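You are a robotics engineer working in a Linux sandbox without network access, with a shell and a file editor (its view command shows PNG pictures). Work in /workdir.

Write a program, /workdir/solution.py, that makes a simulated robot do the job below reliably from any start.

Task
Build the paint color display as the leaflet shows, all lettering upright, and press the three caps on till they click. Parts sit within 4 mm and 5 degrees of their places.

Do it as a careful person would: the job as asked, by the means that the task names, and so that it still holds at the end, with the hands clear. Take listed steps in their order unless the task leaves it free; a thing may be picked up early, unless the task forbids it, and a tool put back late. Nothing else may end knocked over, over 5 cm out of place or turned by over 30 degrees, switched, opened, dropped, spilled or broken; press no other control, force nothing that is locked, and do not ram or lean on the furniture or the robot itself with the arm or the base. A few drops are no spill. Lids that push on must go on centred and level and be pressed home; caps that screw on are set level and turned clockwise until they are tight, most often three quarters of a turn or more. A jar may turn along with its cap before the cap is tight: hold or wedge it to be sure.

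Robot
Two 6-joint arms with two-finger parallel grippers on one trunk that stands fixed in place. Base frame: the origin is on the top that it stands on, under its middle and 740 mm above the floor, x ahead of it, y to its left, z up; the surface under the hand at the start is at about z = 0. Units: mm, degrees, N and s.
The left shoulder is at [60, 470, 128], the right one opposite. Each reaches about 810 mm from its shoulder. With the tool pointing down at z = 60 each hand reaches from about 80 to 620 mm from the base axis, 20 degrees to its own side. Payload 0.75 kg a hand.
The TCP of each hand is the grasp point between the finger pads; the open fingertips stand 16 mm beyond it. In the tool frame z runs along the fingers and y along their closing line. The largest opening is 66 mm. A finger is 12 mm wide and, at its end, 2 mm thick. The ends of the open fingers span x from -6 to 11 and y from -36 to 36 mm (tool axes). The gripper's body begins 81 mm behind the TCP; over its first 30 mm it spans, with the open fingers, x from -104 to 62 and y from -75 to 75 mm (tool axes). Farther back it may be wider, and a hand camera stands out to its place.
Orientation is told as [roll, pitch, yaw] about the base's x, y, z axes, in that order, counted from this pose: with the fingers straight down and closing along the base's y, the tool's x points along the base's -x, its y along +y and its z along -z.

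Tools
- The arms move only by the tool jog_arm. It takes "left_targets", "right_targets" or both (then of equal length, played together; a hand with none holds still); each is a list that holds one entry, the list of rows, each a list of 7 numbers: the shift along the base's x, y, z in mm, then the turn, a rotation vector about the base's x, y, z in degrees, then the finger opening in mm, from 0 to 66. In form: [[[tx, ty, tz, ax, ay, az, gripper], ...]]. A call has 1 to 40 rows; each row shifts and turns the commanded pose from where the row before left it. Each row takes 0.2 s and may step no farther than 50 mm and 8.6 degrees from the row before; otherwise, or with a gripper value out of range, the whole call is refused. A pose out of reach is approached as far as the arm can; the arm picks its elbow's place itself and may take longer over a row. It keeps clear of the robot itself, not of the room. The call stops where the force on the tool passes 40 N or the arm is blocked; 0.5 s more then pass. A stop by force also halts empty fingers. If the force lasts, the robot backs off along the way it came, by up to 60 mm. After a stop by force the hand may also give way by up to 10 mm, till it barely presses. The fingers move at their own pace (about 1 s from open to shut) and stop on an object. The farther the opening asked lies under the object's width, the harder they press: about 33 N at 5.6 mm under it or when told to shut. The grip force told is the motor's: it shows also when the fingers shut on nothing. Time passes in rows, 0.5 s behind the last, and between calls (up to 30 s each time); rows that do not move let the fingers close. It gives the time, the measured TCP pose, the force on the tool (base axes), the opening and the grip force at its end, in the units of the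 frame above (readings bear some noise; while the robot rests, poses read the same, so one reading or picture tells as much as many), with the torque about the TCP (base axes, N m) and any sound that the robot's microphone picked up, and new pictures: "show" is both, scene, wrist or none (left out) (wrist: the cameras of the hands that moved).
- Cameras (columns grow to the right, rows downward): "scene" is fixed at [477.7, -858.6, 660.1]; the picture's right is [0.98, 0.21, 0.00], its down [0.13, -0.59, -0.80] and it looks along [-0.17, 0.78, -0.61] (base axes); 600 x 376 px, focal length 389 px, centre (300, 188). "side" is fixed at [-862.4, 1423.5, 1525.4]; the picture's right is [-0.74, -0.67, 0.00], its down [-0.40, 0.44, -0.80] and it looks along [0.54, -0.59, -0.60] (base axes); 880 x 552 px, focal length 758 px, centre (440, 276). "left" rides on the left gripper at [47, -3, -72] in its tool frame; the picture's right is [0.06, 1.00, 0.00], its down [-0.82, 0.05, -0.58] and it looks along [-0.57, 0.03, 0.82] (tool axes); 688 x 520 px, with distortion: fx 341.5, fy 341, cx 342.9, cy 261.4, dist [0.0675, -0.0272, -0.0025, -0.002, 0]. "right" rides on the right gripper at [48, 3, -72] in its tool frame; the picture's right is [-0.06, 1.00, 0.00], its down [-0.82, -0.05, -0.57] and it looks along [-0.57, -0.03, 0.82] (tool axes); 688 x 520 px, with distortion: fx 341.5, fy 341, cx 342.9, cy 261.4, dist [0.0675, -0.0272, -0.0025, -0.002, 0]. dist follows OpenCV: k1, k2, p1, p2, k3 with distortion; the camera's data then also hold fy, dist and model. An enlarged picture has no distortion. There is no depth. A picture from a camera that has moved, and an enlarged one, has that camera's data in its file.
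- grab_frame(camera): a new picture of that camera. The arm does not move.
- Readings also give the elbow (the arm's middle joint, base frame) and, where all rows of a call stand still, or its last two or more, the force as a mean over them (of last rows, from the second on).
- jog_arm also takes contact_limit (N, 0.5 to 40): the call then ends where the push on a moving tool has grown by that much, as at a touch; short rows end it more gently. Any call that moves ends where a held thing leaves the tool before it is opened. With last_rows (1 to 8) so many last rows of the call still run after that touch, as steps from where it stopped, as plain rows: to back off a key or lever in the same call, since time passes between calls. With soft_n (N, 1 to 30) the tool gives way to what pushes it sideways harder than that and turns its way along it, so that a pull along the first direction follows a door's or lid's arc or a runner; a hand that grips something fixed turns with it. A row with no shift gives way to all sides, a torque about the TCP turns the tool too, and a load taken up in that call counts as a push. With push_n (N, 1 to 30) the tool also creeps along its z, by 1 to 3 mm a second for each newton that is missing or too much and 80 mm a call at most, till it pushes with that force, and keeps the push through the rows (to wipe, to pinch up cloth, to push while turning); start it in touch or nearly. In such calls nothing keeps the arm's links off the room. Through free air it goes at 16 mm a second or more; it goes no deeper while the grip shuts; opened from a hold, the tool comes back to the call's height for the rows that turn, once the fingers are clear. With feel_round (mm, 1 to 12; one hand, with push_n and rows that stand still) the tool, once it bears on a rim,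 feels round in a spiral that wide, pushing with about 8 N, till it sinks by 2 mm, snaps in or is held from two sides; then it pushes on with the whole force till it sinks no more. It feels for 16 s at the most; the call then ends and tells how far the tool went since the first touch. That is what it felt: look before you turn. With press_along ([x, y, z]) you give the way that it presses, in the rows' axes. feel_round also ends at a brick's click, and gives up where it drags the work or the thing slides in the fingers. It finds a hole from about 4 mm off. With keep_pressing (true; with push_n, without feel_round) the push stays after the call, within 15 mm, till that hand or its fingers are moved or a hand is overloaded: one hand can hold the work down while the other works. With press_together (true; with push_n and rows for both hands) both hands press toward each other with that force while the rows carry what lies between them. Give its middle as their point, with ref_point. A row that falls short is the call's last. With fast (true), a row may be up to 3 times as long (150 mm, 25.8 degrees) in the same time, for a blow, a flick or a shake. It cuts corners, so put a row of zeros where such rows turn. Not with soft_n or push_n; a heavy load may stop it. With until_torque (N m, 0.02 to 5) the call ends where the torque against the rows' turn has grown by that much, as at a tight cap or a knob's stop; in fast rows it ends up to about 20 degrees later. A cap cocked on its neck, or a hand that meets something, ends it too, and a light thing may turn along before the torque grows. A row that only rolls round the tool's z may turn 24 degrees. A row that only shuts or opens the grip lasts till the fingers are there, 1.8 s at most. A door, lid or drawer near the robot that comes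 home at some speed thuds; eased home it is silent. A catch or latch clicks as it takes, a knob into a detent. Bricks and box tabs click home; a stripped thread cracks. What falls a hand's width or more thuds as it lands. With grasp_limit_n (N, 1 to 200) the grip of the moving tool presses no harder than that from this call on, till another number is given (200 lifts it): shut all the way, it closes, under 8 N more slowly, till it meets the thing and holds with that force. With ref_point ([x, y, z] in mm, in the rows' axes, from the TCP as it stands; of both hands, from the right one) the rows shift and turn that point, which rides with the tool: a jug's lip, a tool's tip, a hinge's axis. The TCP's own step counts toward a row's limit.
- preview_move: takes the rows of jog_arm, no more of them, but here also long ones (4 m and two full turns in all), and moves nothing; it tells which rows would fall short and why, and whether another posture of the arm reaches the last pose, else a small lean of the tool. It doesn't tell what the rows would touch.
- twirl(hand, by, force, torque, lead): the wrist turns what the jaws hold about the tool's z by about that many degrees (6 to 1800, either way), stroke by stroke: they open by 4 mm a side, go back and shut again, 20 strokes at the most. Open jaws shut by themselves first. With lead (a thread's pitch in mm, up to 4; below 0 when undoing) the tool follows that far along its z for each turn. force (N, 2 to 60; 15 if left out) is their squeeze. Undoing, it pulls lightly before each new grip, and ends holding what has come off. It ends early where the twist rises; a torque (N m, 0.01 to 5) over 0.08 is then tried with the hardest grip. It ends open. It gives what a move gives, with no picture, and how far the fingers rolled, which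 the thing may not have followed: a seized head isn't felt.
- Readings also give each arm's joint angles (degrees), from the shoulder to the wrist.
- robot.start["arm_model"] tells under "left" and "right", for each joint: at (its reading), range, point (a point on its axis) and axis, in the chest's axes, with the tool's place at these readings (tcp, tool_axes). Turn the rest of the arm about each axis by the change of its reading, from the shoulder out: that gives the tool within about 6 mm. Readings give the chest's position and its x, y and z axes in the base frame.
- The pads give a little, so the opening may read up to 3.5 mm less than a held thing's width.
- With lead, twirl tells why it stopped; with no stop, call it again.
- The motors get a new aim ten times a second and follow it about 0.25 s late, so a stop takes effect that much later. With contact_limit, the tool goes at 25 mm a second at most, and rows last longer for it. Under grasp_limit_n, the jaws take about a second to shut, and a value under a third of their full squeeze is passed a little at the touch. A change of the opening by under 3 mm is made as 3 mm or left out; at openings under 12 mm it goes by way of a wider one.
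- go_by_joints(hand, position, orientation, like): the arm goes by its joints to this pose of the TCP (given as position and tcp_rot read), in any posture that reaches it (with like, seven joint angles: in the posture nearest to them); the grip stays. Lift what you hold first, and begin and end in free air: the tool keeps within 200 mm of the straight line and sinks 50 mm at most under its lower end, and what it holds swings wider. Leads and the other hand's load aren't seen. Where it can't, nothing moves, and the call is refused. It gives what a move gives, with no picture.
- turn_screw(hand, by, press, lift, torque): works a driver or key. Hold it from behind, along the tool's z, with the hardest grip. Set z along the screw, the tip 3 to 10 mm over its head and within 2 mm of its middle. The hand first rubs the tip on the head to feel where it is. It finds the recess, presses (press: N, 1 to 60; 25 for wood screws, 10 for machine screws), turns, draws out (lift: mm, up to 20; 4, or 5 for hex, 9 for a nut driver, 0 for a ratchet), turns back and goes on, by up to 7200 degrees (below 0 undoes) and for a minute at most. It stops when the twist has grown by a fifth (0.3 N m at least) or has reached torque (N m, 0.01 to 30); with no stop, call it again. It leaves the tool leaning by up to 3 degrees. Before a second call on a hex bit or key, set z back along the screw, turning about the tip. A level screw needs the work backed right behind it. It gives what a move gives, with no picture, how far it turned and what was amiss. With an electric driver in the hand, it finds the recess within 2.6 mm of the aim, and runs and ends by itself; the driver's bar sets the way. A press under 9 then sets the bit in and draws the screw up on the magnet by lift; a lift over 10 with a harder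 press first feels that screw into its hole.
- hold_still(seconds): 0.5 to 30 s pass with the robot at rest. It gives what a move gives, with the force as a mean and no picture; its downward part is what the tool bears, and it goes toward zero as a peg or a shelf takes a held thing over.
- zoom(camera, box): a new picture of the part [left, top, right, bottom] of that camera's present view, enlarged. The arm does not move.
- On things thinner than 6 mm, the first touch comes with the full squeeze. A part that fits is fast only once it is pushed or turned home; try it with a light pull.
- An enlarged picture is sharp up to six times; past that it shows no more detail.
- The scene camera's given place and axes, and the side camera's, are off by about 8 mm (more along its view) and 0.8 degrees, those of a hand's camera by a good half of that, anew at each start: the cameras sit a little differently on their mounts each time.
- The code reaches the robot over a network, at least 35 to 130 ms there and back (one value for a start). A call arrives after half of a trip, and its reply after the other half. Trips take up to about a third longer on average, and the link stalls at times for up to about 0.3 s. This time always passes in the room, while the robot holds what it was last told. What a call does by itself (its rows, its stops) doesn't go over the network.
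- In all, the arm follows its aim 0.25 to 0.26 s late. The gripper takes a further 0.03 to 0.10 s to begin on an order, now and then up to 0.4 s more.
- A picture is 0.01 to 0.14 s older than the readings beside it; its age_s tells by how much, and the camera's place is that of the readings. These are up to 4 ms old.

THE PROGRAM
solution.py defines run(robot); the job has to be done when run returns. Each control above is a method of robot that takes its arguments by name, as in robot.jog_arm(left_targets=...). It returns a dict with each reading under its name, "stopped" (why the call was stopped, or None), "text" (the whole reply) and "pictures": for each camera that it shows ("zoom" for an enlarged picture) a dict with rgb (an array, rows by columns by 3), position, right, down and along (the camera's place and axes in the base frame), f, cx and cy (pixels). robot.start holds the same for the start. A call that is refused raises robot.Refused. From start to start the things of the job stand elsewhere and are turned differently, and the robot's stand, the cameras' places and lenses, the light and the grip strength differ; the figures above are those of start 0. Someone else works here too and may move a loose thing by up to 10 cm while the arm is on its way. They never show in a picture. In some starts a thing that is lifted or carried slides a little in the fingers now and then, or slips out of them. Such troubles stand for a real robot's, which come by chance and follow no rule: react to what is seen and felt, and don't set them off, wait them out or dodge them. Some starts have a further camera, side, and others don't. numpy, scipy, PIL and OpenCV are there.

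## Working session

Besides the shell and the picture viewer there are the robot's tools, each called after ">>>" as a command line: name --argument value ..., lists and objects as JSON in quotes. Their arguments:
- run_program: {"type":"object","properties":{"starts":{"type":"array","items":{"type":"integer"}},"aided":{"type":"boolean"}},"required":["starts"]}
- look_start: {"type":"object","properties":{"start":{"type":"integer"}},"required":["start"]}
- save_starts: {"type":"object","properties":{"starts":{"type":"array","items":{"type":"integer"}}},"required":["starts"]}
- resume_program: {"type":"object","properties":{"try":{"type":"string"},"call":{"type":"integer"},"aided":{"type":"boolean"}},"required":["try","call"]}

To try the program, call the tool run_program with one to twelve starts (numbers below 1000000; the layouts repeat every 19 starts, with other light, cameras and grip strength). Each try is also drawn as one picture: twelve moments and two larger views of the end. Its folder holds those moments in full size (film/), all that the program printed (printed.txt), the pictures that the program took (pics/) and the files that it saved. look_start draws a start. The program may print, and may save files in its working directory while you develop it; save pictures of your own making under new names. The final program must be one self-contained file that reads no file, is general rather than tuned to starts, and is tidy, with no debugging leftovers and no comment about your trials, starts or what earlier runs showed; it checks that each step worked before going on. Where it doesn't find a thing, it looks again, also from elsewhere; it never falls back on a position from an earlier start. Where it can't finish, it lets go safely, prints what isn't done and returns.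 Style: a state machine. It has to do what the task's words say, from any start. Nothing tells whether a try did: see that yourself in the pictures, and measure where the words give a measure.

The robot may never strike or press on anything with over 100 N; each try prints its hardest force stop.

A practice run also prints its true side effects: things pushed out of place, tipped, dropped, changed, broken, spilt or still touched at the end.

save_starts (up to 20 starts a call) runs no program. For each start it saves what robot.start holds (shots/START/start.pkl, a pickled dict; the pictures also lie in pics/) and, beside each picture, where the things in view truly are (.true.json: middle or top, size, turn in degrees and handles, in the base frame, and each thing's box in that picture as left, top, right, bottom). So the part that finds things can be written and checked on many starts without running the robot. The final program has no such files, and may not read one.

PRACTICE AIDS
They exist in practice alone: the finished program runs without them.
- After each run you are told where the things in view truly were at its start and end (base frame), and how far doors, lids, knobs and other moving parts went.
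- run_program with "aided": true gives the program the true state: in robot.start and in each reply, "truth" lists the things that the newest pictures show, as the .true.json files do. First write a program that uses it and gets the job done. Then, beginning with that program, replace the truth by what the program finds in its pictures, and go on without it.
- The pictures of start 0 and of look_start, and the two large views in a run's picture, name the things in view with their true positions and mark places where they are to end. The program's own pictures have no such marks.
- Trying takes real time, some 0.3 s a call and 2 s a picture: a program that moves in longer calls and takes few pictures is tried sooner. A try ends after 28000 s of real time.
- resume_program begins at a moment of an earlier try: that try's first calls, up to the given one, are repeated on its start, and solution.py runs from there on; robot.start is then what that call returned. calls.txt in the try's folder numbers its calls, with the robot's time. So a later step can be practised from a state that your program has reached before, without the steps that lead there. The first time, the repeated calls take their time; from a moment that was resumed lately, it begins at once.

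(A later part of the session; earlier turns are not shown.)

```bash
cd /workdir; wc -l src/*; cat src/85_handling.py
```

```text
    27 src/00_head.py
   135 src/10_geometry.py
   103 src/20_kinematics.py
   185 src/30_shapes.py
   175 src/40_belief.py
   161 src/50_vision.py
   173 src/55_finding.py
   256 src/57_eyes.py
   197 src/60_motion.py
   102 src/70_space.py
   289 src/75_planning.py
   157 src/80_skills.py
   179 src/85_handling.py
   198 src/87_fitting.py
   228 src/90_job.py
  2565 total
# ---------------------------------------------------------------------------- handling the parts

class Worker(Scout):
    """Picks, passes and sets down parts; raises a Setback where that does not work."""

    def examine(self, hand, thing):
        """Measures a loose or held part with a hand's camera; says whether it was made out."""
        belief, eyes = self.belief, self.eyes
        if thing.parent in HANDS:
            seen = eyes.review(eyes.wide(hand), thing)
        else:
            scan, unseen = eyes.study(hand)
            seen = thing not in unseen and eyes.review(scan, thing)
        if thing.tumbled:
            belief.loosen(thing, spread(2.5, 4))
        elif thing.kind in LETTERED and thing.parent is None:
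            belief.loosen(thing, in_own_axes(spread([4, 4, 0.7], [1.5, 1.5, 2.5]), thing.local))
        scan = eyes.close(hand, apply(belief.where(thing), thing.shape.skin[0]), 15)
        seen = scan and eyes.track(scan, thing) or seen
        if seen and thing.parent is None:
            eyes.settle(thing)
        if seen and scan and thing.kind in LETTERED:
            eyes.read_upright(scan, thing)
        return seen and thing not in eyes.unread

    def _stand_off(self, hand, thing, tool):
        """Goes to where the hand's camera sees a part from behind the pose for taking it."""
        belief, space = self.belief, Space(self.belief, hand, other_arm=thing.parent in HANDS)
        points = apply(inv(tool) @ belief.where(thing), thing.shape.skin[0])
        backs = [tool @ shift([share * np.clip(points[:, 0].max() - 32, 0, 95), 0, -BACK]) for share in (1, 0.5, 0)]
        back = next((T for T in backs if space.cost(T, 38.0) < 3), backs[-1])
        self.make_room(hand, [tool, back])
        q = belief.joints_for(hand, back)
        self.go_with(hand, back, next((wide for wide in (OPEN, 50.0) if q is not None and space.clearance(q, wide) > 10), 38.0))

    def _locate(self, hand, thing):
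        """Looks at a part from other sides, and gives it up for lost if it does not show."""
        used = [self.belief.where(self.belief.camera[hand])[:3, 3]]
        for _ in range(2):
            if self.watch_thing(hand, thing, used) and self.examine(hand, thing):
                return
        holder = thing.parent
        if holder not in (None, self.plinth, *HANDS) and holder in self.eyes.study(hand)[1]:
            for lost in self.belief.things:
                lost.known &= holder not in (lost, lost.parent)
        elif holder not in HANDS:
            self.belief.lose(thing)
        raise Setback(f"the {thing.name} is not where it was")

    def take(self, thing, hold):
        """Grips a part that rests somewhere or is in the other hand, unless it has moved too far."""
        belief, arms, hand, grip = self.belief, self.arms, hold.hand, hold.grip
        planned, giver, opening = belief.where(thing) @ grip.tool @ hold.skew, thing.parent, grip.width + hold.spare

        def moved():
            far, turned = apart(planned, belief.where(thing) @ grip.tool @ hold.skew)
            return far > 14 or turned > 12 * DEG

        if giver in HANDS:
            belief.loosen(thing, in_own_axes(spread([1.5, 0.1, 1.5], [0.2, 2.5, 0.2]), thing.local))
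        self._stand_off(hand, thing, planned)
        if not self.examine(hand, thing):
            self._locate(hand, thing)
            if not moved():
                self._stand_off(hand, thing, planned)
                self.examine(hand, thing)
        if moved():
            return
        tool, pad = belief.where(thing) @ grip.tool @ hold.skew, PAD[None, :3, 3]
        arms.set_grip(hand, opening)
        corners = [belief.tool(hand), tool @ shift(Z * -55), tool @ shift(Z * -24), shift(Z * 4) @ tool]
        legs = [arms.line(hand, *corners[k:k + 2], pace) for k, pace in enumerate((14, 9, 5))]
        if hold.spare < SPARE or not np.allclose(hold.skew, np.eye(4)):
            arms.follow(hand, legs[0] + legs[1])
            arms.align(hand, corners[2], pad, 0.8)
            arms.slide(hand, corners[3], 3)
        else:
            arms.follow(hand, sum(legs, []))
        short = (inv(belief.tool(hand)) @ corners[3])[:3, 3]
        if short[2] > 7 or np.linalg.norm(short) > 13:
            raise Setback(f"the {hand} hand met something on its way to the {thing.name}")
        arms.align(hand, tool, pad, 1.2, tries=3)
        arms.swing(hand, pad, (tool @ PAD)[2, 3])
        miss = untwist(inv(belief.tool(hand) @ inv(hold.skew)) @ belief.where(thing) @ grip.tool)
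        width = arms.set_grip(hand, 0.0)
        if not grip.width - 4.5 < width < grip.width + 2:
            arms.set_grip(hand, opening)
            raise Setback(f"the fingers missed the {thing.name}")
        local = twist(miss * [1, 0, 1, 0, 1, 0]) @ inv(grip.tool)    # the fingers centre and square it
        belief.put(thing, hand, local, in_own_axes(spread([1.0, 0.15, 1.0], [0.4, 2.0, 0.4]), local))
        thing.width = width
        if giver in HANDS:
            arms.set_grip(giver, belief.opening[giver] + SPARE)
            arms.slide(giver, belief.tool(giver) @ shift(Z * -50), 8, free=False)
        else:
            self.lift(hand, 38.0)

    def note_losses(self):
        """Gives up for lost what has slipped out of the fingers."""
        for thing in self.parts:
            if thing.parent in HANDS and self.belief.opening[thing.parent] < thing.width - 3:
                print(f"the {thing.name} has slipped out")
                self.belief.lose(thing)

    def back_off(self):
        """Gets both hands free of whatever they are touching or close to."""
        for hand in HANDS:
            if self.held(hand):
                self.lift(hand)
            elif Space(self.belief, hand).clearance(self.belief.joints[hand], self.belief.opening[hand]) < 8:
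                self.withdraw(hand)

    def release(self, hand, least):
        """Opens the fingers by at least so many mm, and wider where there is room for them."""
        belief, space = self.belief, Space(self.belief, hand, [self.held(hand)])
        openings = np.minimum(belief.opening[hand] + 1.5 + np.linspace(28, least, 5), OPEN)
        rooms = [min(finger_boxes(opening).at(belief.tool(hand)).gap(space.solids), 12) for opening in openings]
        self.arms.relax(hand)
        self.arms.set_grip(hand, next(opening for opening, room in zip(openings, rooms) if room > rooms[-1] - 0.7))

    def set_down(self, thing, spot):
        belief, arms, hand = self.belief, self.arms, thing.parent
        tool, pad = spot @ inv(thing.local), PAD[None, :3, 3]
        self.make_room(hand, [tool])
        self.go(hand, shift(Z * 35) @ tool)
        arms.slide(hand, shift(Z * 5) @ tool, 6)
        arms.align(hand, tool, pad, 3.0, tries=2)
        arms.swing(hand, pad, (tool @ PAD)[2, 3] - 3)
        rested = shift((belief.where(thing) - spot)[:3, 3] * [1, 1, 0]) @ spot
        self.release(hand, SPARE)
        belief.put(thing, None, rested, in_own_axes(spread([2.5, 2.5, 0.3], [0.2, 0.2, 2.5]), rested))
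        self.withdraw(hand)

    def touch(self, thing, spot, steps):
        """Sets the shut fingertips on a spot on top of a part, with room for some steps; gives the hand."""
        arms, tip = self.arms, FINGERTIP[None, :3, 3]
        hand, tool = Planner(self.belief, self.plinth, thing).touching(spot, steps)
        self.make_room(hand, [tool])
        self.go_with(hand, shift(Z * 25) @ tool, 0.0)
        arms.slide(hand, shift(Z * 9) @ tool, 5)
        arms.align(hand, tool, tip, 0.8, 8)
        arms.swing(hand, tip, spot[2] - 2)
        return hand

    def drag(self, thing):
        """Draws a part out of a corner, with the fingertips on its top."""
        before = self.belief.where(thing)
        self._locate("left" if before[1, 3] > 0 else "right", thing)
        T, step = self.belief.where(thing), Planner(self.belief, self.plinth, thing).way_clear()
        if apart(before, T)[0] > 12:
            return
        top = T[:3, 3] + Z * (thing.shape.size / 2 / (abs(T[2, :3]) + 1e-9)).min()
        hand = self.touch(thing, top, [step / 2, step])
        self.belief.lose(thing)
        thing.local = shift(step) @ T
        self.arms.push(hand, DRAGF, step)
        self.withdraw(hand)

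    def track_display(self, scan):
        """Tracks plinth, posts and rail; says whether any of them was seen."""
        frame = [self.plinth] + [seat.thing for seat in self.seats if seat.thing and seat.kind in ("post", "rail")]
        return any([self.eyes.track(scan, thing) for thing in frame])

    def unsettle(self, shove, lean):
        """Allows for the plinth having been shoved by some mm and the posts tipped by some degrees."""
        self.belief.loosen(self.plinth, spread([shove, shove, 0], [0, 0, 0.4 * shove]))
        foot = adjoint(shift(Z * POST_FOOT))
        for seat in self.seats:
            if seat.thing and seat.kind == "post":
                self.belief.loosen(seat.thing, foot @ spread(0, lean) @ foot.T)

    def find_display(self):
        """Measures the display anew, after something may have struck it."""
        self.unsettle(6.0, 1.2)
        points = apply(self.belief.where(self.plinth), [(x, 0, z) for x in (-135, 135) for z in (-17, 170)])
        for camera in [*self.fixed_cameras, *HANDS]:
            scan = self.eyes.close(camera, points, 30)
            if scan:
                self.track_display(scan)
```

```bash
cd /workdir; cat src/00_head.py src/60_motion.py src/70_space.py
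```

```text
"""Builds the paint color display with two arms.

The readings of the arms are some millimetres and degrees off, so one Kalman filter holds the
errors of arms and cameras together with the poses of all things.  It is fed by fitting the
edges of the things' known shapes to pictures.  A state machine (class Job) takes the leaflet's
steps in their order: find the part, plan a grip, pick, hand over if need be, align under the
other hand's camera, insert, and check.  Lengths are in mm, angles in radians.
"""
import collections
import functools
import heapq
import itertools

import cv2
import numpy as np
from scipy.spatial.transform import Rotation

HANDS = ("left", "right")
OTHER = {"left": "right", "right": "left"}
SIDE = {"left": 1, "right": -1}
X, Y, Z = np.eye(3)
DEG = np.pi / 180
OPEN = 66.0


class Setback(Exception):
    """A step did not work out; the state machine decides how to go on."""
# ---------------------------------------------------------------------------- moving the arms

class Arms:
    """Moves the arms along paths of joint readings.

    Friction holds each joint short of its aim, so the aim leads by an amount that depends on
    the way the joint turns.  The amounts are trimmed as the arm is seen to move, for long moves
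    and for fine ones apart.
    """

    def __init__(self, robot, belief):
        self.robot, self.belief = robot, belief
        self.reading = robot.start
        self.aim = dict(belief.joints)
        self.anchored = dict.fromkeys(HANDS, False)
        self.way = {hand: np.zeros(6, int) for hand in HANDS}
        self.trim = {hand: np.zeros((2, 6)) for hand in HANDS}
        self.fine = {hand: np.array([[0, -0.17, -0.35, 0, 0, 0], [0, 0.05, -0.15, 0, 0, 0]]) * DEG for hand in HANDS}
        self.grip = dict.fromkeys(HANDS, OPEN)
        self.heard = ""

    def _take(self, reply):
        self.reading = reply
        self.heard += str(reply.get("heard") or "")
        for hand in HANDS:
            self.belief.take_joints(hand, read_joints(reply, hand))
            self.belief.opening[hand] = reply[hand + "_gripper_width"]

    @staticmethod
    def _leads(q):
        """How far the aim has to lie beyond each joint for it to turn down (row 0) or up (row 1)."""
        reach = UPPER_ARM * np.sin(q[1] + BEND) + FOREARM * np.sin(q[1] + q[2])
        return np.array([[-0.13, -0.0056 * (reach - 70), -0.55, -0.13, -0.16, -0.2],
                         [0.15, -0.002 * (reach - 300), -0.03, 0.18, 0.14, 0.2]]) * DEG

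    def _lead(self, hand, q, way):
        return (self._leads(q) + self.trim[hand])[way, np.arange(6)]

    def _play(self, hand, aims, **options):
        """Sends aims as rows; raises a Setback if the robot does not go through with them."""
        rows, T = [], forward(hand, self.aim[hand])
        for aim in aims:
            before, T = T, forward(hand, aim)
            step, spin = T[:3, 3] - before[:3, 3], unrot(T[:3, :3] @ before[:3, :3].T) / DEG
            parts = int(max(np.linalg.norm(step) / 49, np.linalg.norm(spin) / 8.5)) + 1
            rows += [[*(step / parts).tolist(), *(spin / parts).tolist(), float(self.grip[hand])]] * parts
        for first in range(0, len(rows), 40):
            self._take(self.robot.jog_arm(**{hand + "_targets": [rows[first:first + 40]]}, **options))
            trouble = self.reading["stopped"] or next((key for key in self.reading if "out of reach" in key), None)
            if trouble:
                self.aim[hand], self.anchored[hand] = self.belief.joints[hand], False
                raise Setback(f"the {hand} arm stopped: {trouble}")
        self.aim[hand] = aims[-1]

    def anchor(self, hand):
        """Makes the robot's commanded pose known, by giving it outright.  For free air."""
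        if self.anchored[hand]:
            return
        aim = self.belief.joints[hand] + self._lead(hand, self.belief.joints[hand], np.ones(6, int)) / 2
        T = forward(hand, aim)
        R = T[:3, :3] @ DOWN
        angles = np.degrees([np.arctan2(R[2, 1], R[2, 2]), -np.arcsin(R[2, 0]), np.arctan2(R[1, 0], R[0, 0])])
        try:
            self._take(self.robot.go_by_joints(hand=hand, position=T[:3, 3].tolist(), orientation=angles.tolist(),
                                               like=list(self.reading[hand + "_joint angles"])))
        except self.robot.Refused:
            return
        self.aim[hand], self.anchored[hand] = aim, True

    def _aims(self, hand, path, here):
        """The aims for a path; a joint that turns round first gets time to take up its slack."""
        aims, way = [], self.way[hand]
        for q in path:
            turned = np.where(abs(q - here) > 1e-4, q > here, way).astype(int)
            if not aims and (turned != way).any():
                aims += [here + 0.85 * self._lead(hand, here, turned) + 0.15 * self._lead(hand, here, way)] * 2
            way, here = turned, q
            aims.append(q + self._lead(hand, q, way))
        self.way[hand] = way
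        return aims + aims[-1:] * 2

    def follow(self, hand, path, free=True):
        """Goes through joint readings, one for each row.  In free air the leads are trimmed."""
        start = self.belief.joints[hand]
        self._play(hand, self._aims(hand, path, start))
        if free and self.anchored[hand]:
            late = path[-1] - path[len(path) * 3 // 4 - 1] if len(path) > 1 else path[-1] - start
            clear = (abs(late) > 0.25 * DEG) & ((late > 0) == self.way[hand])
            short = np.clip(path[-1] - self.belief.joints[hand], -0.5 * DEG, 0.5 * DEG)
            self.trim[hand][self.way[hand], np.arange(6)] += 0.25 * short * clear

    def sweep(self, hand, corners, pace):
        """Goes straight in the joints from corner to corner, by at most `pace` mm a row."""
        path, here = [], self.belief.joints[hand]
        for corner in corners:
            shares = np.linspace(0, 1, 9)
            poses = [forward(hand, here + s * (corner - here)) for s in shares]
            far, turned = np.max([apart(a, b) for a, b in zip(poses, poses[1:])], 0) * 8
            count = int(1.3 * max(far / pace, turned / (8 * DEG))) + 2
            t = np.arange(1, count + 1) / count
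            path += [here + s * (corner - here) for s in t - 0.3 * np.sin(2 * np.pi * t) / (2 * np.pi)] + [corner]
            here = corner
        self.follow(hand, path[:-1])

    def line(self, hand, start, goal, pace):
        """The joint readings along a straight line of the tool."""
        step, spin = goal[:3, 3] - start[:3, 3], unrot(start[:3, :3].T @ goal[:3, :3])
        count = int(max(np.linalg.norm(step) / pace, np.linalg.norm(spin) / (0.4 * pace * DEG))) + 1
        path = [self.belief.joints_for(hand, pose(start[:3, :3] @ rot(spin * s), start[:3, 3] + step * s))
                for s in np.arange(1, count + 1) / count]
        if min(joint_room(q) for q in path) < -4 * DEG:
            raise Setback(f"the {hand} arm cannot reach that far")
        return path

    def slide(self, hand, goal, pace=8.0, free=True):
        self.follow(hand, self.line(hand, self.belief.tool(hand), goal, pace), free)

    def _nudge(self, hand, change):
        """Turns some joints a little; the aims of the others go to where friction holds them."""
        here = self.belief.joints[hand]
        way = self.way[hand] = np.where(change == 0, self.way[hand], change > 0).astype(int)
        leads = self._leads(here) + self.fine[hand]
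        aim = here + np.where(change == 0, leads.mean(0), change + leads[way, np.arange(6)])
        self._play(hand, [(aim + self.aim[hand]) / 2, aim, aim])

    def relax(self, hand):
        self._nudge(hand, np.zeros(6))

    def swung(self, hand, points, height, q=None):
        """Joint readings with the shoulder turned till the tool's points are at a height."""
        q = (self.belief.joints[hand] if q is None else q).copy()
        for _ in range(3):
            _, _, tool, axes, pivots = self.belief.true_links(hand, q)
            middle = apply(tool, points).mean(0)
            q[1] += (height - middle[2]) / np.cross(axes[1], middle - pivots[1])[2]
        return q

    def swing(self, hand, points, height):
        """Raises or lowers points of the tool by the shoulder alone, which keeps them in line."""
        self._nudge(hand, self.swung(hand, points, height) - self.belief.joints[hand])

    def align(self, hand, goal, points, within, above=None, tries=18):
        """Corrects the other joints till a swing brings the tool's points onto the goal's.

        The points stay at their height, or that far above the goal.  The joints move by jerks,
        so the wrist's, with their short levers, do most of it.  Gives the miss that is left.
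        """
        wanted = apply(goal, points)
        level = apply(self.belief.tool(hand), points)[:, 2].mean() if above is None else wanted[:, 2].mean() + above
        for attempt in range(tries + 1):
            _, _, tool, axes, pivots = self.belief.true_links(hand, self.swung(hand, points, wanted[:, 2].mean()))
            at = apply(tool, points)
            miss = np.linalg.norm((wanted - at) * [1, 1, 0.5], axis=1).max()
            tilt = unrot(goal[:3, :3] @ tool[:3, :3].T)
            if miss < within + 0.06 * max(attempt - 4, 0) and np.linalg.norm(tilt) < 1.2 * DEG or attempt == tries:
                return miss
            J = np.cross(axes[:, None], at - pivots[:, None]).reshape(6, -1).T / np.sqrt(len(points))
            change = self._fewest_joints(np.vstack([J, 25 * axes.T]),
                                         np.r_[(wanted - at).ravel() / np.sqrt(len(points)), 25 * tilt])
            change[1] = self._keep_height(hand, points, change, level)
            meant = self.belief.joints[hand] + change
            self._nudge(hand, change)
            gains = np.where((np.arange(2)[:, None] == self.way[hand]) | (change == 0), 0.2, 0.06)
            self.fine[hand] += gains * np.clip(meant - self.belief.joints[hand], -0.5 * DEG, 0.5 * DEG)

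    @staticmethod
    def _fewest_joints(J, error):
        """The change of the joints that removes an error best, given that each one that moves adds its own."""
        lever, best = np.linalg.norm(J, axis=0) * [1, 0, 1, 1, 1, 1], (np.inf, None)
        for chosen in filter(any, itertools.product((False, True), repeat=5)):
            moving, change = np.array([chosen[0], True, *chosen[1:]]), np.zeros(6)
            change[moving] = np.linalg.solve(J[:, moving].T @ J[:, moving] + 100 * np.eye(moving.sum()),
                                             J[:, moving].T @ error)
            cost = ((J @ change - error) ** 2).sum() + ((0.07 * DEG * lever[moving]) ** 2).sum()
            best = min(best, (cost, change), key=lambda entry: entry[0])
        return best[1]

    def _keep_height(self, hand, points, change, level):
        """The shoulder's turn that keeps the points near a level while the other joints change."""
        _, _, tool, axes, pivots = self.belief.true_links(hand)
        middle = apply(tool, points).mean(0)
        rise = np.cross(axes, middle - pivots)[:, 2]
        gained = middle[2] - level + rise @ change - rise[1] * change[1]
        return 0.0 if -2 < gained < 3 else -gained / rise[1]

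    def push(self, hand, force, step=0 * Z):
        """Presses straight down for a few seconds, and then draws the tool along by a level step."""
        aims, T = [self.aim[hand]] * 14, forward(hand, self.aim[hand])
        aims += [inverse(hand, shift(step * share) @ T) for share in np.linspace(0, 1, int(np.linalg.norm(step) / 4))]
        self._play(hand, aims, push_n=force, press_along=[0, 0, -1])
        self.aim[hand], self.anchored[hand] = self.belief.joints[hand], False

    def set_grip(self, hand, opening):
        """Opens or shuts the fingers and returns the opening that they come to."""
        self.grip[hand] = opening
        self._play(hand, [self.aim[hand]] * 2)
        return self.belief.opening[hand]
# ---------------------------------------------------------------------------- free space

HAZE = Boxes.of((0, 720, -640, 640, 0, 185), (560, 720, -640, 640, 0, 280))


def wall(belief):
    """The wall stands right behind the leaflet."""
    leaflet = next(thing for thing in belief.things if thing.kind == "leaflet")
    x = apply(leaflet.local, [(-336, 174, 0), (84, 174, 0)])[:, 0].max() if leaflet.known else 635.0
    return Boxes.of((x, 1000, -1200, 1200, 0, 900))


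class Space:
    """What one arm must keep clear of, with the thing that it holds.

    Until the table has been surveyed, the gripper stays above all that may stand on it.
    """

    def __init__(self, belief, hand, without=(), other_arm=True, more=()):
        self.belief, self.hand = belief, hand
        held = [thing for thing in belief.things if thing.parent == hand]
        self.load = Boxes.join(thing.shape.boxes.at(thing.local) for thing in held if thing not in without)
        self.solids = Boxes.join([belief.thing_boxes([*held, *without]), MAST, ARM_FEET, TABLE, wall(belief), *more]
                                 + ([belief.arm_boxes(OTHER[hand]).grown(4)] if other_arm else []))
        self.haze = Boxes.of() if belief.surveyed else HAZE

    def clearance(self, q, opening, finger_bonus=0.0):
        upper, fore, tool = self.belief.true_links(self.hand, q)[:3]
        upper, palm = UPPER_BOX.at(upper), Boxes.join([PALM, self.load]).at(tool)
        fingers = finger_boxes(opening).at(tool)
        return min(Boxes.join([upper, FORE_BOX.at(fore), palm]).gap(self.solids), foot_room(self.hand, tool),
                   fingers.gap(self.solids) + finger_bonus,
                   Boxes.join([palm, fingers]).gap(Boxes.join([upper, self.haze])))

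    def cost(self, T, opening):
        """How awkward a pose of the tool is to work in; infinite if it is barred."""
        q = self.belief.joints_for(self.hand, T)
        if strain(q) == np.inf:
            return np.inf
        clearance = self.clearance(q, opening, finger_bonus=5.0)
        return np.inf if clearance < 4.5 else strain(q) + 1.5 * (max(13 - clearance, 0) / 8) ** 2

    def _free(self, a, b, opening, margins, grace):
        """Whether the straight way in the joints is clear; the margin grows away from its ends."""
        length = abs(b - a) @ [550, 550, 450, 220, 250, 120] + 1e-6
        way = 0.0
        while way < length:
            margin = min(margins[0], margins[1] + 0.1 * max(way - grace, 0),
                         margins[2] + 0.1 * max(length - way - grace, 0))
            spare = self.clearance(a + (b - a) * way / length, opening) - margin
            if spare < 0:
                return False
            way += max(spare + 0.7 * margin, 6.0)
        return True

    def _way_out(self, q, opening):
        """Joint readings that lead up and out of a tight place, found by small random steps."""
        belief, rng, trail, room = self.belief, np.random.default_rng(0), [], self.clearance(q, opening)
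        while room < 25 and len(trail) < 30:
            T, best = belief.tool(self.hand, q), (-np.inf, q, room)
            for step, spin in zip(rng.normal([0, 0, 3], 5, (30, 3)), rng.normal(0, 2 * DEG, (30, 3))):
                there = belief.joints_for(self.hand, shift(step) @ T @ turn(spin))
                if joint_room(there) > min(joint_room(q), 0):
                    gained = self.clearance(there, opening)
                    if gained > min(room - 0.3, 12):
                        best = max(best, (gained + 0.25 * step[2], there, gained), key=lambda entry: entry[0])
            _, q, room = best
            trail.append(q)
        return trail

    def route(self, goal, opening, thorough=True):
        """Corners of a clear way to the goal's joint readings: A* over ever more sampled poses."""
        belief, hand, rng = self.belief, self.hand, np.random.default_rng(0)
        start = belief.joints[hand]
        nodes = [start, goal]
        for q, back, up in itertools.product((start, goal), (0, 35, 70), (0, 30, 70, 150)):
            nodes.append(belief.joints_for(hand, shift(Z * up) @ belief.tool(hand, q) @ shift(Z * -back)))
        nodes += [q - np.eye(6)[1] * lift * DEG for q in (start, goal) for lift in (8, 20)]
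        stages = ((12, 16, 25, 1.5), (60, 15, 90, 1.5), (80, 12, 90, 2.5), (160, 9, 200, 4.0))
        for extra, widest, grace, leeway in stages[:4 if thorough else 2]:
            for share in rng.uniform(-0.1, 1.1, extra):
                nodes.append(start + share * (goal - start) + rng.normal([0, -20, 0, 0, 0, 0], 22) * DEG)
            for q in (start, goal) * (extra // 6):
                nodes.append(belief.joints_for(hand, shift(rng.normal([0, 0, 25], 35)) @ belief.tool(hand, q)))
            nodes = nodes[:2] + [q for q in nodes[2:] if joint_room(q) > 0 and self.clearance(q, opening) > 10]
            if leeway > 2:
                nodes += self._way_out(start, opening) + self._way_out(goal, opening)
            margins = [self.clearance(q, opening) - leeway for q in nodes]
            queue, closed = [(0.0, 0.0, [0])], set()
            while queue:
                _, cost, path = heapq.heappop(queue)
                last = path[-1]
                if last in closed or last and not self._free(nodes[path[-2]], nodes[last], opening,
                                                             (widest, margins[path[-2]], margins[last]), grace):
                    continue
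                if last == 1:
                    return [nodes[k] for k in path[1:]]
                closed.add(last)
                for k in set(range(len(nodes))) - closed:
                    way = cost + 0.15 + np.linalg.norm(nodes[k] - nodes[last])
                    heapq.heappush(queue, (way + np.linalg.norm(nodes[k] - goal), way, path + [k]))
        raise Setback(f"no clear way for the {hand} arm")
```

```bash
cd /workdir; cat src/75_planning.py src/80_skills.py
```

```text
# ---------------------------------------------------------------------------- grips, seats and plans

PAD, FINGERTIP = shift([2.5, 0, 8]), shift([2.5, 0, 16])
SPARE, BACK = 14.0, 70.0    # the opening beyond a part's width, and the length of the approach

Grip = collections.namedtuple("Grip", "tool width cost")    # the tool's pose in the part's frame
Hold = collections.namedtuple("Hold", "cost hand grip skew spare", defaults=[np.eye(4), SPARE])
Plan = collections.namedtuple("Plan", "cost thing first way place second")

# Where room is short, the hand comes askew, off centre or less wide open; the grip puts that right.
SQUEEZES = ([(PAD @ turn(axis * angle * DEG) @ inv(PAD), SPARE) for axis in (X, Z) for angle in (-12, 12)]
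            + [(shift(Y * 4), SPARE), (shift(Y * -4), SPARE), (np.eye(4), 7.0)])


@functools.lru_cache(None)
def grips(kind):
    """The ways to hold a kind of part."""
    def family(faces, width, lengthwise, heights, pitches, cost=0.0):
        return [Grip(face @ flip @ shift([x, 0, z]) @ turn(Y * pitch * DEG) @ pose(DOWN) @ inv(PAD), width,
                     cost + (pitch / 60) ** 2 + 0.5 * (x / 40) ** 2 + 0.1 * k)
                for face in faces for flip in (np.eye(4), HALF_TURN) for x in lengthwise
                for k, z in enumerate(heights) for pitch in pitches]

    upright, flat, upturned = [np.eye(4)], [FLAT, inv(FLAT)], [turn(Y * np.pi)]
    all_round = [turn(Z * yaw * DEG) for yaw in range(0, 180, 20)]
    families = {
        "post": lambda: (family(upright, 22, [0], [POST_TOP - 18, POST_TOP - 45], range(-90, 91, 15))
                         + family([turn(Z * 90 * DEG)], 24, [0], [POST_TOP - 18, POST_TOP - 45],
                                  range(-90, 91, 15), 0.3)),
        "slat": lambda: (family(upright, 10, [-30, -20, -10, 0, 10, 20, 30], [3, 7], range(-60, 61, 12))
                         + family(flat, 32, [-30, -15, 0, 15, 30], [5, 7], range(-30, 31, 15), 1.0)
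                         + family(upturned, 10, [-25, 0, 25], [6], (-30, 0, 30), 2.0)),
        "sign": lambda: (family(upright, 8, [-40, -20, 0, 20, 40], [6], range(-45, 46, 15))
                         + family(upright, 8, [50, 55], [7, 10], range(55, 76, 5), -1.0)
                         + family(upright, 8, [-50, -55], [7, 10], range(-75, -54, 5), -1.0)
                         + family(flat, 32, [-40, -20, 0, 20, 40], [5.5, 7], range(-30, 31, 15), 1.0)
                         + family(upturned, 8, [-35, 0, 35], [6], (-30, 0, 30), 2.0)),
        "rail": lambda: (family(upright, 28, [-60, -40, -20, 0, 20, 40, 60], [4, 6.5], range(-45, 46, 15))
                         + family(flat, 12, [-50, 0, 50], [4], (-30, 0, 30), 2.0)),
        "cap": lambda: (family(all_round, 23, [0], [0, 2], range(-45, 46, 15))
                        + family(all_round, 23, [0], [0], (-158, -90, 90, 158)))}
    return [grip for grip in families[kind]() if PALM.at(grip.tool).gap(SHAPES[kind].boxes) > 5]


class Seat:
    """A part's place in the plinth's frame.

    `entry` is the height above it at which the part meets its guides, `fence` how much higher
    than that other things stand close by, and `tips` are its points that have to go in.
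    """

    def __init__(self, name, kind, place, entry, tips, posts=(), fence=0.0):
        self.name, self.kind, self.place, self.entry, self.posts = name, kind, shift(place), entry, posts
        self.tips, self.fence = np.array(tips, float), fence
        self.play = 4.0 if kind == "sign" else 8.0    # how far the fingers have to open to let go
        self.aside = -12.0 if kind == "sign" else 0.0    # how far off the row the part is measured
        self.thing = None

    def turns(self):
        return [turn(Z * yaw * DEG) for yaw in range(0, 360, 30 if self.kind == "cap" else 180)]

    def pose(self, belief, plinth):
        """The place on the table, shifted and turned to suit the tops of the posts that guide it."""
        T = self.place
        if self.posts:
            tops = np.array([apply(belief.relative(seat.thing, plinth)[0], Z * POST_TOP) for seat in self.posts])
            span = tops[-1] - tops[0]
            T = pose(rot(Z * np.arctan2(span[1], span[0])), [*tops.mean(0)[:2], T[2, 3]])
        return belief.where(plinth) @ T


def leaflet_steps():
    """The seats in the leaflet's order.  Seen from the sign's side, the left bay is at -x."""
    top = PLINTH_TOP + POST_BODY
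    posts = [Seat("post", "post", (k * POST_PITCH, POST_ROW, PLINTH_TOP - POST_FOOT), TENON,
                  [(-9, 0, -88), (9, 0, -88)]) for k in (-1, 0, 1)]
    rows = (("red", "black"), ("orange", "blue"), ("yellow", "green"), ("white", "pink"))
    slats = [Seat(colour, "slat", ((bay - 0.5) * POST_PITCH, POST_ROW, PLINTH_TOP + 16 + 32 * row),
                  POST_BODY - 32 * row, [(-44, 0, -16), (44, 0, -16)], posts[bay:bay + 2], PIN)
             for row, colours in enumerate(rows) for bay, colour in enumerate(colours)]
    rail = Seat("rail", "rail", (0, POST_ROW, top + 6), PIN, [(-100, 0, -6), (100, 0, -6)], posts)
    caps = [Seat("cap", "cap", (post.place[0, 3], POST_ROW, top + 23.5), PIN - 12, [(0, 0, -11.5)], [post])
            for post in posts]
    sign = Seat("sign", "sign", (0, SLOT_ROW, PLINTH_TOP - SLOT_DEPTH + 16), SLOT_DEPTH, [(-60, 0, -16), (60, 0, -16)])
    return posts + slats + [rail] + caps + [sign]


class Planner:
    """Chooses hand and grip for a part, and a way from hand to hand where one grip will not do."""

    def __init__(self, belief, plinth, thing, more=(), without=(), failed=()):
        self.belief, self.plinth, self.thing, self.failed = belief, plinth, thing, failed
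        self.spaces = {hand: Space(belief, hand, [thing, *without], other_arm=False, more=more) for hand in HANDS}

    @staticmethod
    def _alike(hold, other):
        far, turned = apart(hold.grip.tool, other.grip.tool)
        return hold.hand == other.hand and far < 15 and turned < 20 * DEG

    def _sorted(self, holds):
        """The possible holds, best first; those like one that has failed count as worse."""
        holds = [hold._replace(cost=hold.cost + sum(self._alike(hold, other) for other in self.failed))
                 for hold in holds if hold.cost < np.inf]
        return sorted(holds, key=lambda hold: hold.cost)

    def _standing(self, hold, T):
        """The cost of picking up or setting down the part at the pose T."""
        space, tool, opening = self.spaces[hold.hand], T @ hold.grip.tool @ hold.skew, hold.grip.width + hold.spare
        cost = space.cost(tool, opening) if tool[2, 2] < 0.1 else np.inf
        for other in (tool @ shift(Z * -BACK / 2), tool @ shift(Z * -BACK), shift(Z * 40) @ tool):
            cost = cost if cost == np.inf else max(cost, space.cost(other, opening))
        return 0.6 * cost

    def picks(self):
        """The holds with which the part can be taken, best first; its present one if it is held."""
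        thing = self.thing
        if thing.parent in HANDS:
            return [Hold(0.0, thing.parent, Grip(inv(thing.local), self.belief.opening[thing.parent] + 1.5, 0.0))]
        T = self.belief.where(thing)

        def rated(holds):
            return self._sorted(hold._replace(cost=hold.cost + self._standing(hold, T)) for hold in holds)

        plain = [Hold(0.3 * grip.cost, hand, grip) for hand in HANDS for grip in grips(thing.kind)]
        holds = rated(plain)
        if (not holds or holds[0].cost > 1.8) and thing.parent is None:
            holds += rated(Hold(hold.cost + 1.0, hold.hand, hold.grip, *squeeze) for hold in plain for squeeze in SQUEEZES)
        return sorted(holds, key=lambda hold: hold.cost)

    def placing(self, seat, hand, grip):
        """The cost of seating the part with a hold, its best turn there, and the height to let go at."""
        best, space, T = (np.inf, None, None), self.spaces[hand], seat.pose(self.belief, self.plinth)
        for spin in seat.turns():
            tool = T @ spin @ grip.tool
            cost = max(strain(inverse(hand, shift(Z * height) @ tool)) for height in (seat.entry, seat.entry + seat.fence + 15))
            heights = np.linspace(seat.entry - 20, 0, int(seat.entry // 8)) if seat.kind == "slat" else [0.0]
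            for height in heights if cost < best[0] else []:
                here = space.cost(shift(Z * height) @ tool, grip.width + seat.play - 2)
                if here == np.inf:
                    break
                total = cost + 0.5 * here + height / 50 + 0.7 * grip.cost
                best = min(best, (total, spin, height), key=lambda entry: entry[0])
        return best

    def _placings(self, seat):
        return self._sorted(Hold(self.placing(seat, hand, grip)[0], hand, grip)
                            for hand in HANDS for grip in grips(seat.kind))

    def touching(self, spot, steps):
        """The best hand and pose for the shut fingertips to touch a spot from above and go on by some steps."""
        best = (np.inf, None, None)
        for hand, yaw, pitch in itertools.product(HANDS, range(0, 360, 15), (0, 15, 30, 45)):
            tool = pose(rot(Z * yaw * DEG) @ rot(Y * pitch * DEG) @ DOWN, spot) @ inv(FINGERTIP)
            cost = max(self.spaces[hand].cost(shift(step) @ tool, 0.0) for step in (25 * Z, 0 * Z, *steps))
            best = min(best, (cost + pitch / 40, hand, tool), key=lambda entry: entry[0])
        if best[0] == np.inf:
            raise Setback(f"no way to touch the {self.thing.name}")
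        return best[1:]

    def way_clear(self):
        """The level shift that takes the part out to where there is most room round it."""
        boxes, solids = self.thing.shape.boxes.at(self.belief.where(self.thing)), self._obstacles()
        if boxes.gap(solids) < -7:
            raise Setback(f"no way to move the {self.thing.name}")

        def worth(step):
            gaps = np.array([boxes.at(shift(step * share)).gap(solids, 45) for share in np.linspace(0, 1, 9)])
            return gaps[-1] + 10 * min(gaps.min() - min(gaps[0], 0), 0) - 0.08 * np.linalg.norm(step)

        steps = [rot(Z * angle * DEG) @ X * far for angle in range(0, 360, 15) for far in (30, 50, 75, 110, 150)]
        return max((step for step in steps if (abs(boxes.centre[0] + step - [300, 0, 0]) < [240, 520, 200]).all()),
                   key=worth, default=unit(-boxes.centre[0] * [1, 1, 0]) * 80)

    def _obstacles(self):
        """All that stands on the table."""
        solids = self.spaces["left"].solids
        return Boxes(*(field[solids.centre[:, 2] > 0] for field in (solids.centre, solids.axes, solids.half)))

    def _rest(self, grip):
        """The way in which the part comes to rest when it is put down with a grip."""
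        size = self.thing.shape.size
        return (shift(Z * size[2] / 2) if abs(grip.tool[2, 1]) < 0.7 else
                shift(Z * size[1] / 2) @ (FLAT if grip.tool[1, 2] < 0 else inv(FLAT)))

    def _spots(self, rest):
        """Poses at which the part could rest on the table with room round it."""
        rng, solids, shape, spots = np.random.default_rng(0), self._obstacles(), self.thing.shape, []
        for x, y, yaw in rng.uniform([70, -380, 0], [540, 380, 2 * np.pi], (900, 3)):
            T = pose(rot(Z * yaw), [x, y, 0]) @ rest
            if shape.boxes.at(T).gap(solids) > 22:
                spots.append(T)
        return spots

    @staticmethod
    def _airy_places():
        rng = np.random.default_rng(0)
        return [pose(rot(Z * rng.uniform(0, 2 * np.pi)) @ rot(rng.normal(0, [0.7, 0.5, 0])),
                     rng.uniform([150, -130, 150], [450, 130, 330])) for _ in range(500)]

    def _ranked(self, firsts, seconds, places, suits):
        """Pairs of holds with a place, in the order of their costs as far as the postures tell them."""
        tables = [np.array([[hold.cost + 0.6 * strain(inverse(hold.hand, T @ hold.grip.tool)) for T in places]
                            for hold in holds]).reshape(len(holds), len(places)) for holds in (firsts, seconds)]
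        barred = np.array([[0 if suits(a, b) else np.inf for b in seconds] for a in firsts])
        costs = tables[0][:, None] + tables[1][None] + barred.reshape(len(firsts), len(seconds), 1)
        for index in np.argsort(costs, None)[:20000]:
            i, j, k = np.unravel_index(index, costs.shape)
            if costs[i, j, k] < np.inf:
                yield costs[i, j, k], i, j, k

    def _best(self, way, firsts, seconds, places, suits, cost_of):
        best, looked = Plan(np.inf, self.thing, None, way, None, None), 0
        for bound, i, j, k in self._ranked(firsts, seconds, places, suits):
            looked += best.cost < np.inf
            if bound > best.cost or looked > 300:
                break
            cost = firsts[i].cost + seconds[j].cost + cost_of(i, j, k)
            if cost < best.cost:
                best = Plan(cost, self.thing, firsts[i], way, places[k], seconds[j])
        return best

    def by_table(self, firsts, seconds):
        """The best way to set the part down so that it can be taken with one of the second holds."""
        rest = self._rest(firsts[0].grip)
        spots = self._spots(rest)
        seconds = self._varied([hold for hold in seconds if PALM.at(rest @ hold.grip.tool).gap(TABLE) > 5], 12)
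        down = functools.lru_cache(None)(lambda i, k: self._standing(Hold(*firsts[i][:3]), spots[k]))
        up = functools.lru_cache(None)(lambda j, k: self._standing(seconds[j], spots[k]))
        return self._best("table", firsts, seconds, spots, lambda a, b: True, lambda i, j, k: down(i, k) + up(j, k))

    @staticmethod
    def _share(first, second):
        """Whether two hands can hold a part at once."""
        return first.hand != second.hand and all(
            gripper_boxes(first.grip.width + SPARE).at(first.grip.tool @ shift(Z * -a)).gap(
                gripper_boxes(second.grip.width + SPARE).at(second.grip.tool @ shift(Z * -b))) > 7
            for a, b in ((0, 0), (0, 30), (30, 0)))

    def by_air(self, firsts, seconds):
        """The best way to pass the part from hand to hand."""
        places, seconds = self._airy_places(), self._varied(seconds, 12)

        @functools.lru_cache(None)
        def held(second, index, k):
            hand, grip = (seconds if second else firsts)[index][1:3]
            tool = places[k] @ grip.tool
            costs = [self.spaces[hand].cost(tool @ shift(Z * -back), OPEN) for back in (0, BACK)]
            return 0.6 * max(costs), self.belief.joints_for(hand, tool)

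        def cost_of(i, j, k):
            (first, qa), (second, qb) = held(False, i, k), held(True, j, k)
            if first + second == np.inf:
                return np.inf
            arms = [self.belief.arm_boxes(hold.hand, q, hold.grip.width) for hold, q in ((firsts[i], qa), (seconds[j], qb))]
            return first + second if arms[0].gap(arms[1]) > 7 else np.inf

        return self._best("air", firsts, seconds, places, self._share, cost_of)

    def _varied(self, holds, count):
        """The best holds of each hand; near twins only as far as there are too few others."""
        chosen = []
        for twins, hold in itertools.product((False, True), holds):
            same = [other for other in chosen if other.hand == hold.hand]
            if len(same) < count and not any(hold is other if twins else self._alike(hold, other) for other in same):
                chosen.append(hold)
        return chosen

    def aside(self, picks):
        """The best plan that puts the part down where it is in nobody's way."""
        if not picks:
            return Plan(np.inf, self.thing, None, "table", None, None)
        return self.by_table(self._varied(picks, 12), [Hold(0.0, hand, grip) for hand in HANDS
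                                                       for grip in grips(self.thing.kind) if grip.cost in (0.0, 1.0)])

    def plan(self, seat):
        """The best plan that brings the part to its seat."""
        picks = self.picks()
        best = Plan(np.inf, self.thing, None, "seat", None, None)
        for hold in picks:
            if hold.cost < best.cost:
                cost = hold.cost + self.placing(seat, hold.hand, hold.grip)[0]
                best = min(best, best._replace(cost=cost, first=hold), key=lambda plan: plan.cost)
        if best.cost > 3.0 and picks:
            firsts, seconds = self._varied(picks, 24), self._placings(seat)
            detours = [(self.by_air, 2.5)] + ([] if seat.kind == "post" else [(self.by_table, 1.5)])
            for search, extra in detours:
                plan = search(firsts, seconds)
                best = min(best, plan._replace(cost=plan.cost + extra), key=lambda plan: plan.cost)
        return best
# ---------------------------------------------------------------------------- getting about and looking

SURVEY = [(220, 60, 300, 10, 0), (330, 130, 290, 8, 0), (120, 170, 300, 12, -80), (130, 290, 310, 22, 0),
          (280, 300, 300, 15, 0), (260, 500, 300, 17, 20), (430, 470, 280, 14, 0), (430, 280, 270, 5, 0)]
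PARK = {hand: pose(DOWN, [250, 430 * SIDE[hand], 300]) for hand in HANDS}


class Scout:
    """Moves the arms through free space and brings their cameras to bear."""

    def __init__(self, robot):
        self.belief = belief = Belief(robot.start)
        self.plinth, _, holder, _ = (belief.add(name, name) for name in ("plinth", "tray", "holder", "leaflet"))
        self.seats = leaflet_steps()
        self.parts = [belief.add(seat.name, seat.kind)
                      for seat in sorted(self.seats, key=lambda seat: -SHAPES[seat.kind].size.max())]
        for k, post in enumerate(part for part in self.parts if part.kind == "post"):
            belief.put(post, holder, shift([(k - 1) * HOLDER_PITCH, HOLDER_ROW, 93 - HOLDER_TOP]),
                       spread([0.7, 0.7, 0.3], [0.5, 0.5, 1.0]))
            post.known = False
        self.arms, self.eyes = Arms(robot, belief), Eyes(robot, belief)
        self.fixed_cameras = [camera for camera in belief.camera if camera not in HANDS]
        self.rng = np.random.default_rng(0)

    def held(self, hand):
        return next((thing for thing in self.parts if thing.parent == hand), None)

    def go(self, hand, T):
        """Takes a clear way to a pose of the tool."""
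        belief, goal, opening = self.belief, self.belief.joints_for(hand, T), self.belief.opening[hand]
        if joint_room(goal) < -3 * DEG:
            raise Setback(f"the {hand} arm cannot reach that far")
        if abs(goal - belief.joints[hand]).max() < 0.5 * DEG:
            return
        try:
            corners = Space(belief, hand).route(goal, opening, thorough=False)
        except Setback:
            if T is not PARK[hand] and not self.held(OTHER[hand]):
                self.go(OTHER[hand], PARK[OTHER[hand]])
            corners = Space(belief, hand).route(goal, opening)
        tight = min(Space(belief, hand).clearance(q, opening) for q in (belief.joints[hand], goal)) < 8
        self.arms.anchor(hand)
        self.arms.sweep(hand, corners, 20 if tight else 30 if self.held(hand) else 45)
        self.arms.relax(hand)

    def go_with(self, hand, T, opening):
        """Goes to a pose with an empty hand and sets its opening, at whichever end is the safe one."""
        if opening < self.belief.opening[hand] - 1.5:
            self.arms.set_grip(hand, opening)
        self.go(hand, T)
        if opening > self.belief.opening[hand] + 1.5:
            self.arms.set_grip(hand, opening)

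    def park(self):
        for hand in sorted(HANDS, key=lambda hand: -self.belief.tool(hand)[1, 3] * SIDE[hand]):
            self.go(hand, PARK[hand])

    def reach_boxes(self, hand, poses):
        joints = [self.belief.joints_for(hand, T) for T in poses]
        return Boxes.join(self.belief.arm_boxes(hand, q, OPEN) for q in joints if q is not None)

    def make_room(self, hand, poses):
        """Parks the idle arm if it is close to where the other one is going to work."""
        other = OTHER[hand]
        if not self.held(other) and self.reach_boxes(hand, poses).gap(self.belief.arm_boxes(other), 60) < 60:
            self.go(other, PARK[other])

    def withdraw(self, hand):
        """Backs an empty hand away from what is near it, by the way that leaves most room."""
        belief, tool = self.belief, self.belief.tool(hand)
        space, best = Space(belief, hand), (-np.inf, None)
        for way in (-tool[:3, 2], Z, unit(Z - tool[:3, 2])):
            least = np.inf
            for far in (8, 16, 25, 35, 45, 55, 65, 75):
                q = belief.joints_for(hand, shift(way * far) @ tool)
                if joint_room(q) < -3 * DEG:
                    break
                room = space.clearance(q, belief.opening[hand])
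                least = min(least, room)
                if far >= 25:
                    best = max(best, (least + 0.3 * min(room, 20) - 0.02 * far, way * far), key=lambda entry: entry[0])
        if best[1] is not None:
            self.arms.slide(hand, shift(best[1]) @ tool, 8, free=False)

    def lift(self, hand, least=0.0):
        """Raises a held part until it is free of its guides."""
        belief, tool, space = self.belief, self.belief.tool(hand), Space(self.belief, hand)
        goals = [shift(Z * height) @ tool for height in np.arange(least, 170, 10)]
        goal = next((T for T in goals if space.load.at(T).gap(space.solids) > 6), goals[0])
        if apart(tool, goal)[0] > 1:
            self.arms.slide(hand, goal, 5, free=False)

    def survey(self, again=False):
        """Looks over the table with all cameras; a second time from other poses, till all is found."""
        belief = self.belief
        self.park()
        for camera in self.fixed_cameras if again else []:
            self.eyes.study(camera)
        for hand in ("right", "left"):
            for place in SURVEY:
                x, y, z, pitch, yaw = self.rng.normal(place, np.array([30, 30, 10, 6, 25]) * again)
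                T = pose(rot(Z * yaw * SIDE[hand] * DEG) @ rot(Y * pitch * DEG) @ DOWN, [x, y * SIDE[hand], z])
                if (self.eyes.missing() or not again) and Space(belief, hand).cost(T, OPEN) < np.inf:
                    self.go_with(hand, T, OPEN)
                    self.eyes.study(hand, calibrating=True)
            self.go(hand, PARK[hand])
        for camera in [] if again else self.fixed_cameras:
            self.eyes.study(camera, calibrating=True)

    def search_round(self, thing):
        """Looks at the table round the place where a thing was last known to be."""
        points, used = np.array([[*self.belief.where(thing)[:2, 3], 25]]), []
        for hand in sorted(HANDS, key=lambda hand: -points[0, 1] * SIDE[hand]) * 2:
            if thing in self.eyes.missing() and self.watch(hand, points, np.diag([1, 1, 0]), used):
                self.eyes.study(hand)

    def _viewpoints(self, hand, points, shunned, used, more):
        """Poses from which a hand's camera sees the points anew, and across the shunned directions."""
        belief, target, options = self.belief, points.mean(0), []
        things, robot = belief.thing_boxes(), Boxes.join([belief.arm_boxes(OTHER[hand]), MAST])
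        for azimuth, elevation, far in itertools.product(np.arange(0, 360, 20) * DEG, np.array([12, 28, 45, 62]) * DEG,
                                                         (200, 270, 360, 470)):
            ray = -rot(Z * azimuth) @ rot(Y * -elevation) @ X
            eye, level = target - far * ray, unit(np.cross(Z, ray))
            shown = 1 - (things.hide(eye, points, 16) | robot.hide(eye, points, 3)).mean()
            worth = shown ** 2 * (1.1 - ray @ shunned @ ray) * 450 / (far + 250)
            worth *= np.prod([0.5 for place in used if ray @ unit(target - place) > 0.9])
            for slant, roll in itertools.product((12 * DEG, 27 * DEG), np.arange(0, 360, 60) * DEG):
                R = rot(ray * roll) @ np.c_[np.cross(level, ray), level, ray] @ rot(Y * slant)
                T = pose(R, eye - R @ belief.mount[hand][:3, 3])
                q = inverse(hand, T)
                if joint_room(q) > 4 * DEG:
                    options.append((worth - 0.03 * (strain(q) + abs(q - belief.joints[hand]).max()), T))
        space = Space(belief, hand, more=more)
        for _, T in sorted(options, key=lambda option: -option[0])[:600]:
            q = belief.joints_for(hand, T)
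            if joint_room(q) > 0 and space.clearance(q, OPEN) > 22:
                yield T

    def watch(self, hand, points, shunned, used, more=()):
        """Brings a hand's camera to bear on some points and notes its place; says whether it could."""
        belief = self.belief
        for T in itertools.islice(self._viewpoints(hand, points, shunned, used, more), 0, 12, 3):
            try:
                Space(belief, hand).route(belief.joints_for(hand, T), belief.opening[hand], thorough=False)
            except Setback:
                continue
            self.go_with(hand, T, OPEN)
            used.append(belief.where(belief.camera[hand])[:3, 3])
            return True
        return False

    def watch_thing(self, hand, thing, used):
        """Brings a hand's camera to bear on a thing's broad side."""
        T = self.belief.where(thing)
        shunned = T[:3, :3] @ np.diag([0, 0, 1] if thing.kind == "post" else [1, 0, 0.6]) @ T[:3, :3].T
        return self.watch(hand, apply(T, thing.shape.skin[0][:12]), shunned * (thing.kind != "cap"), used)
```

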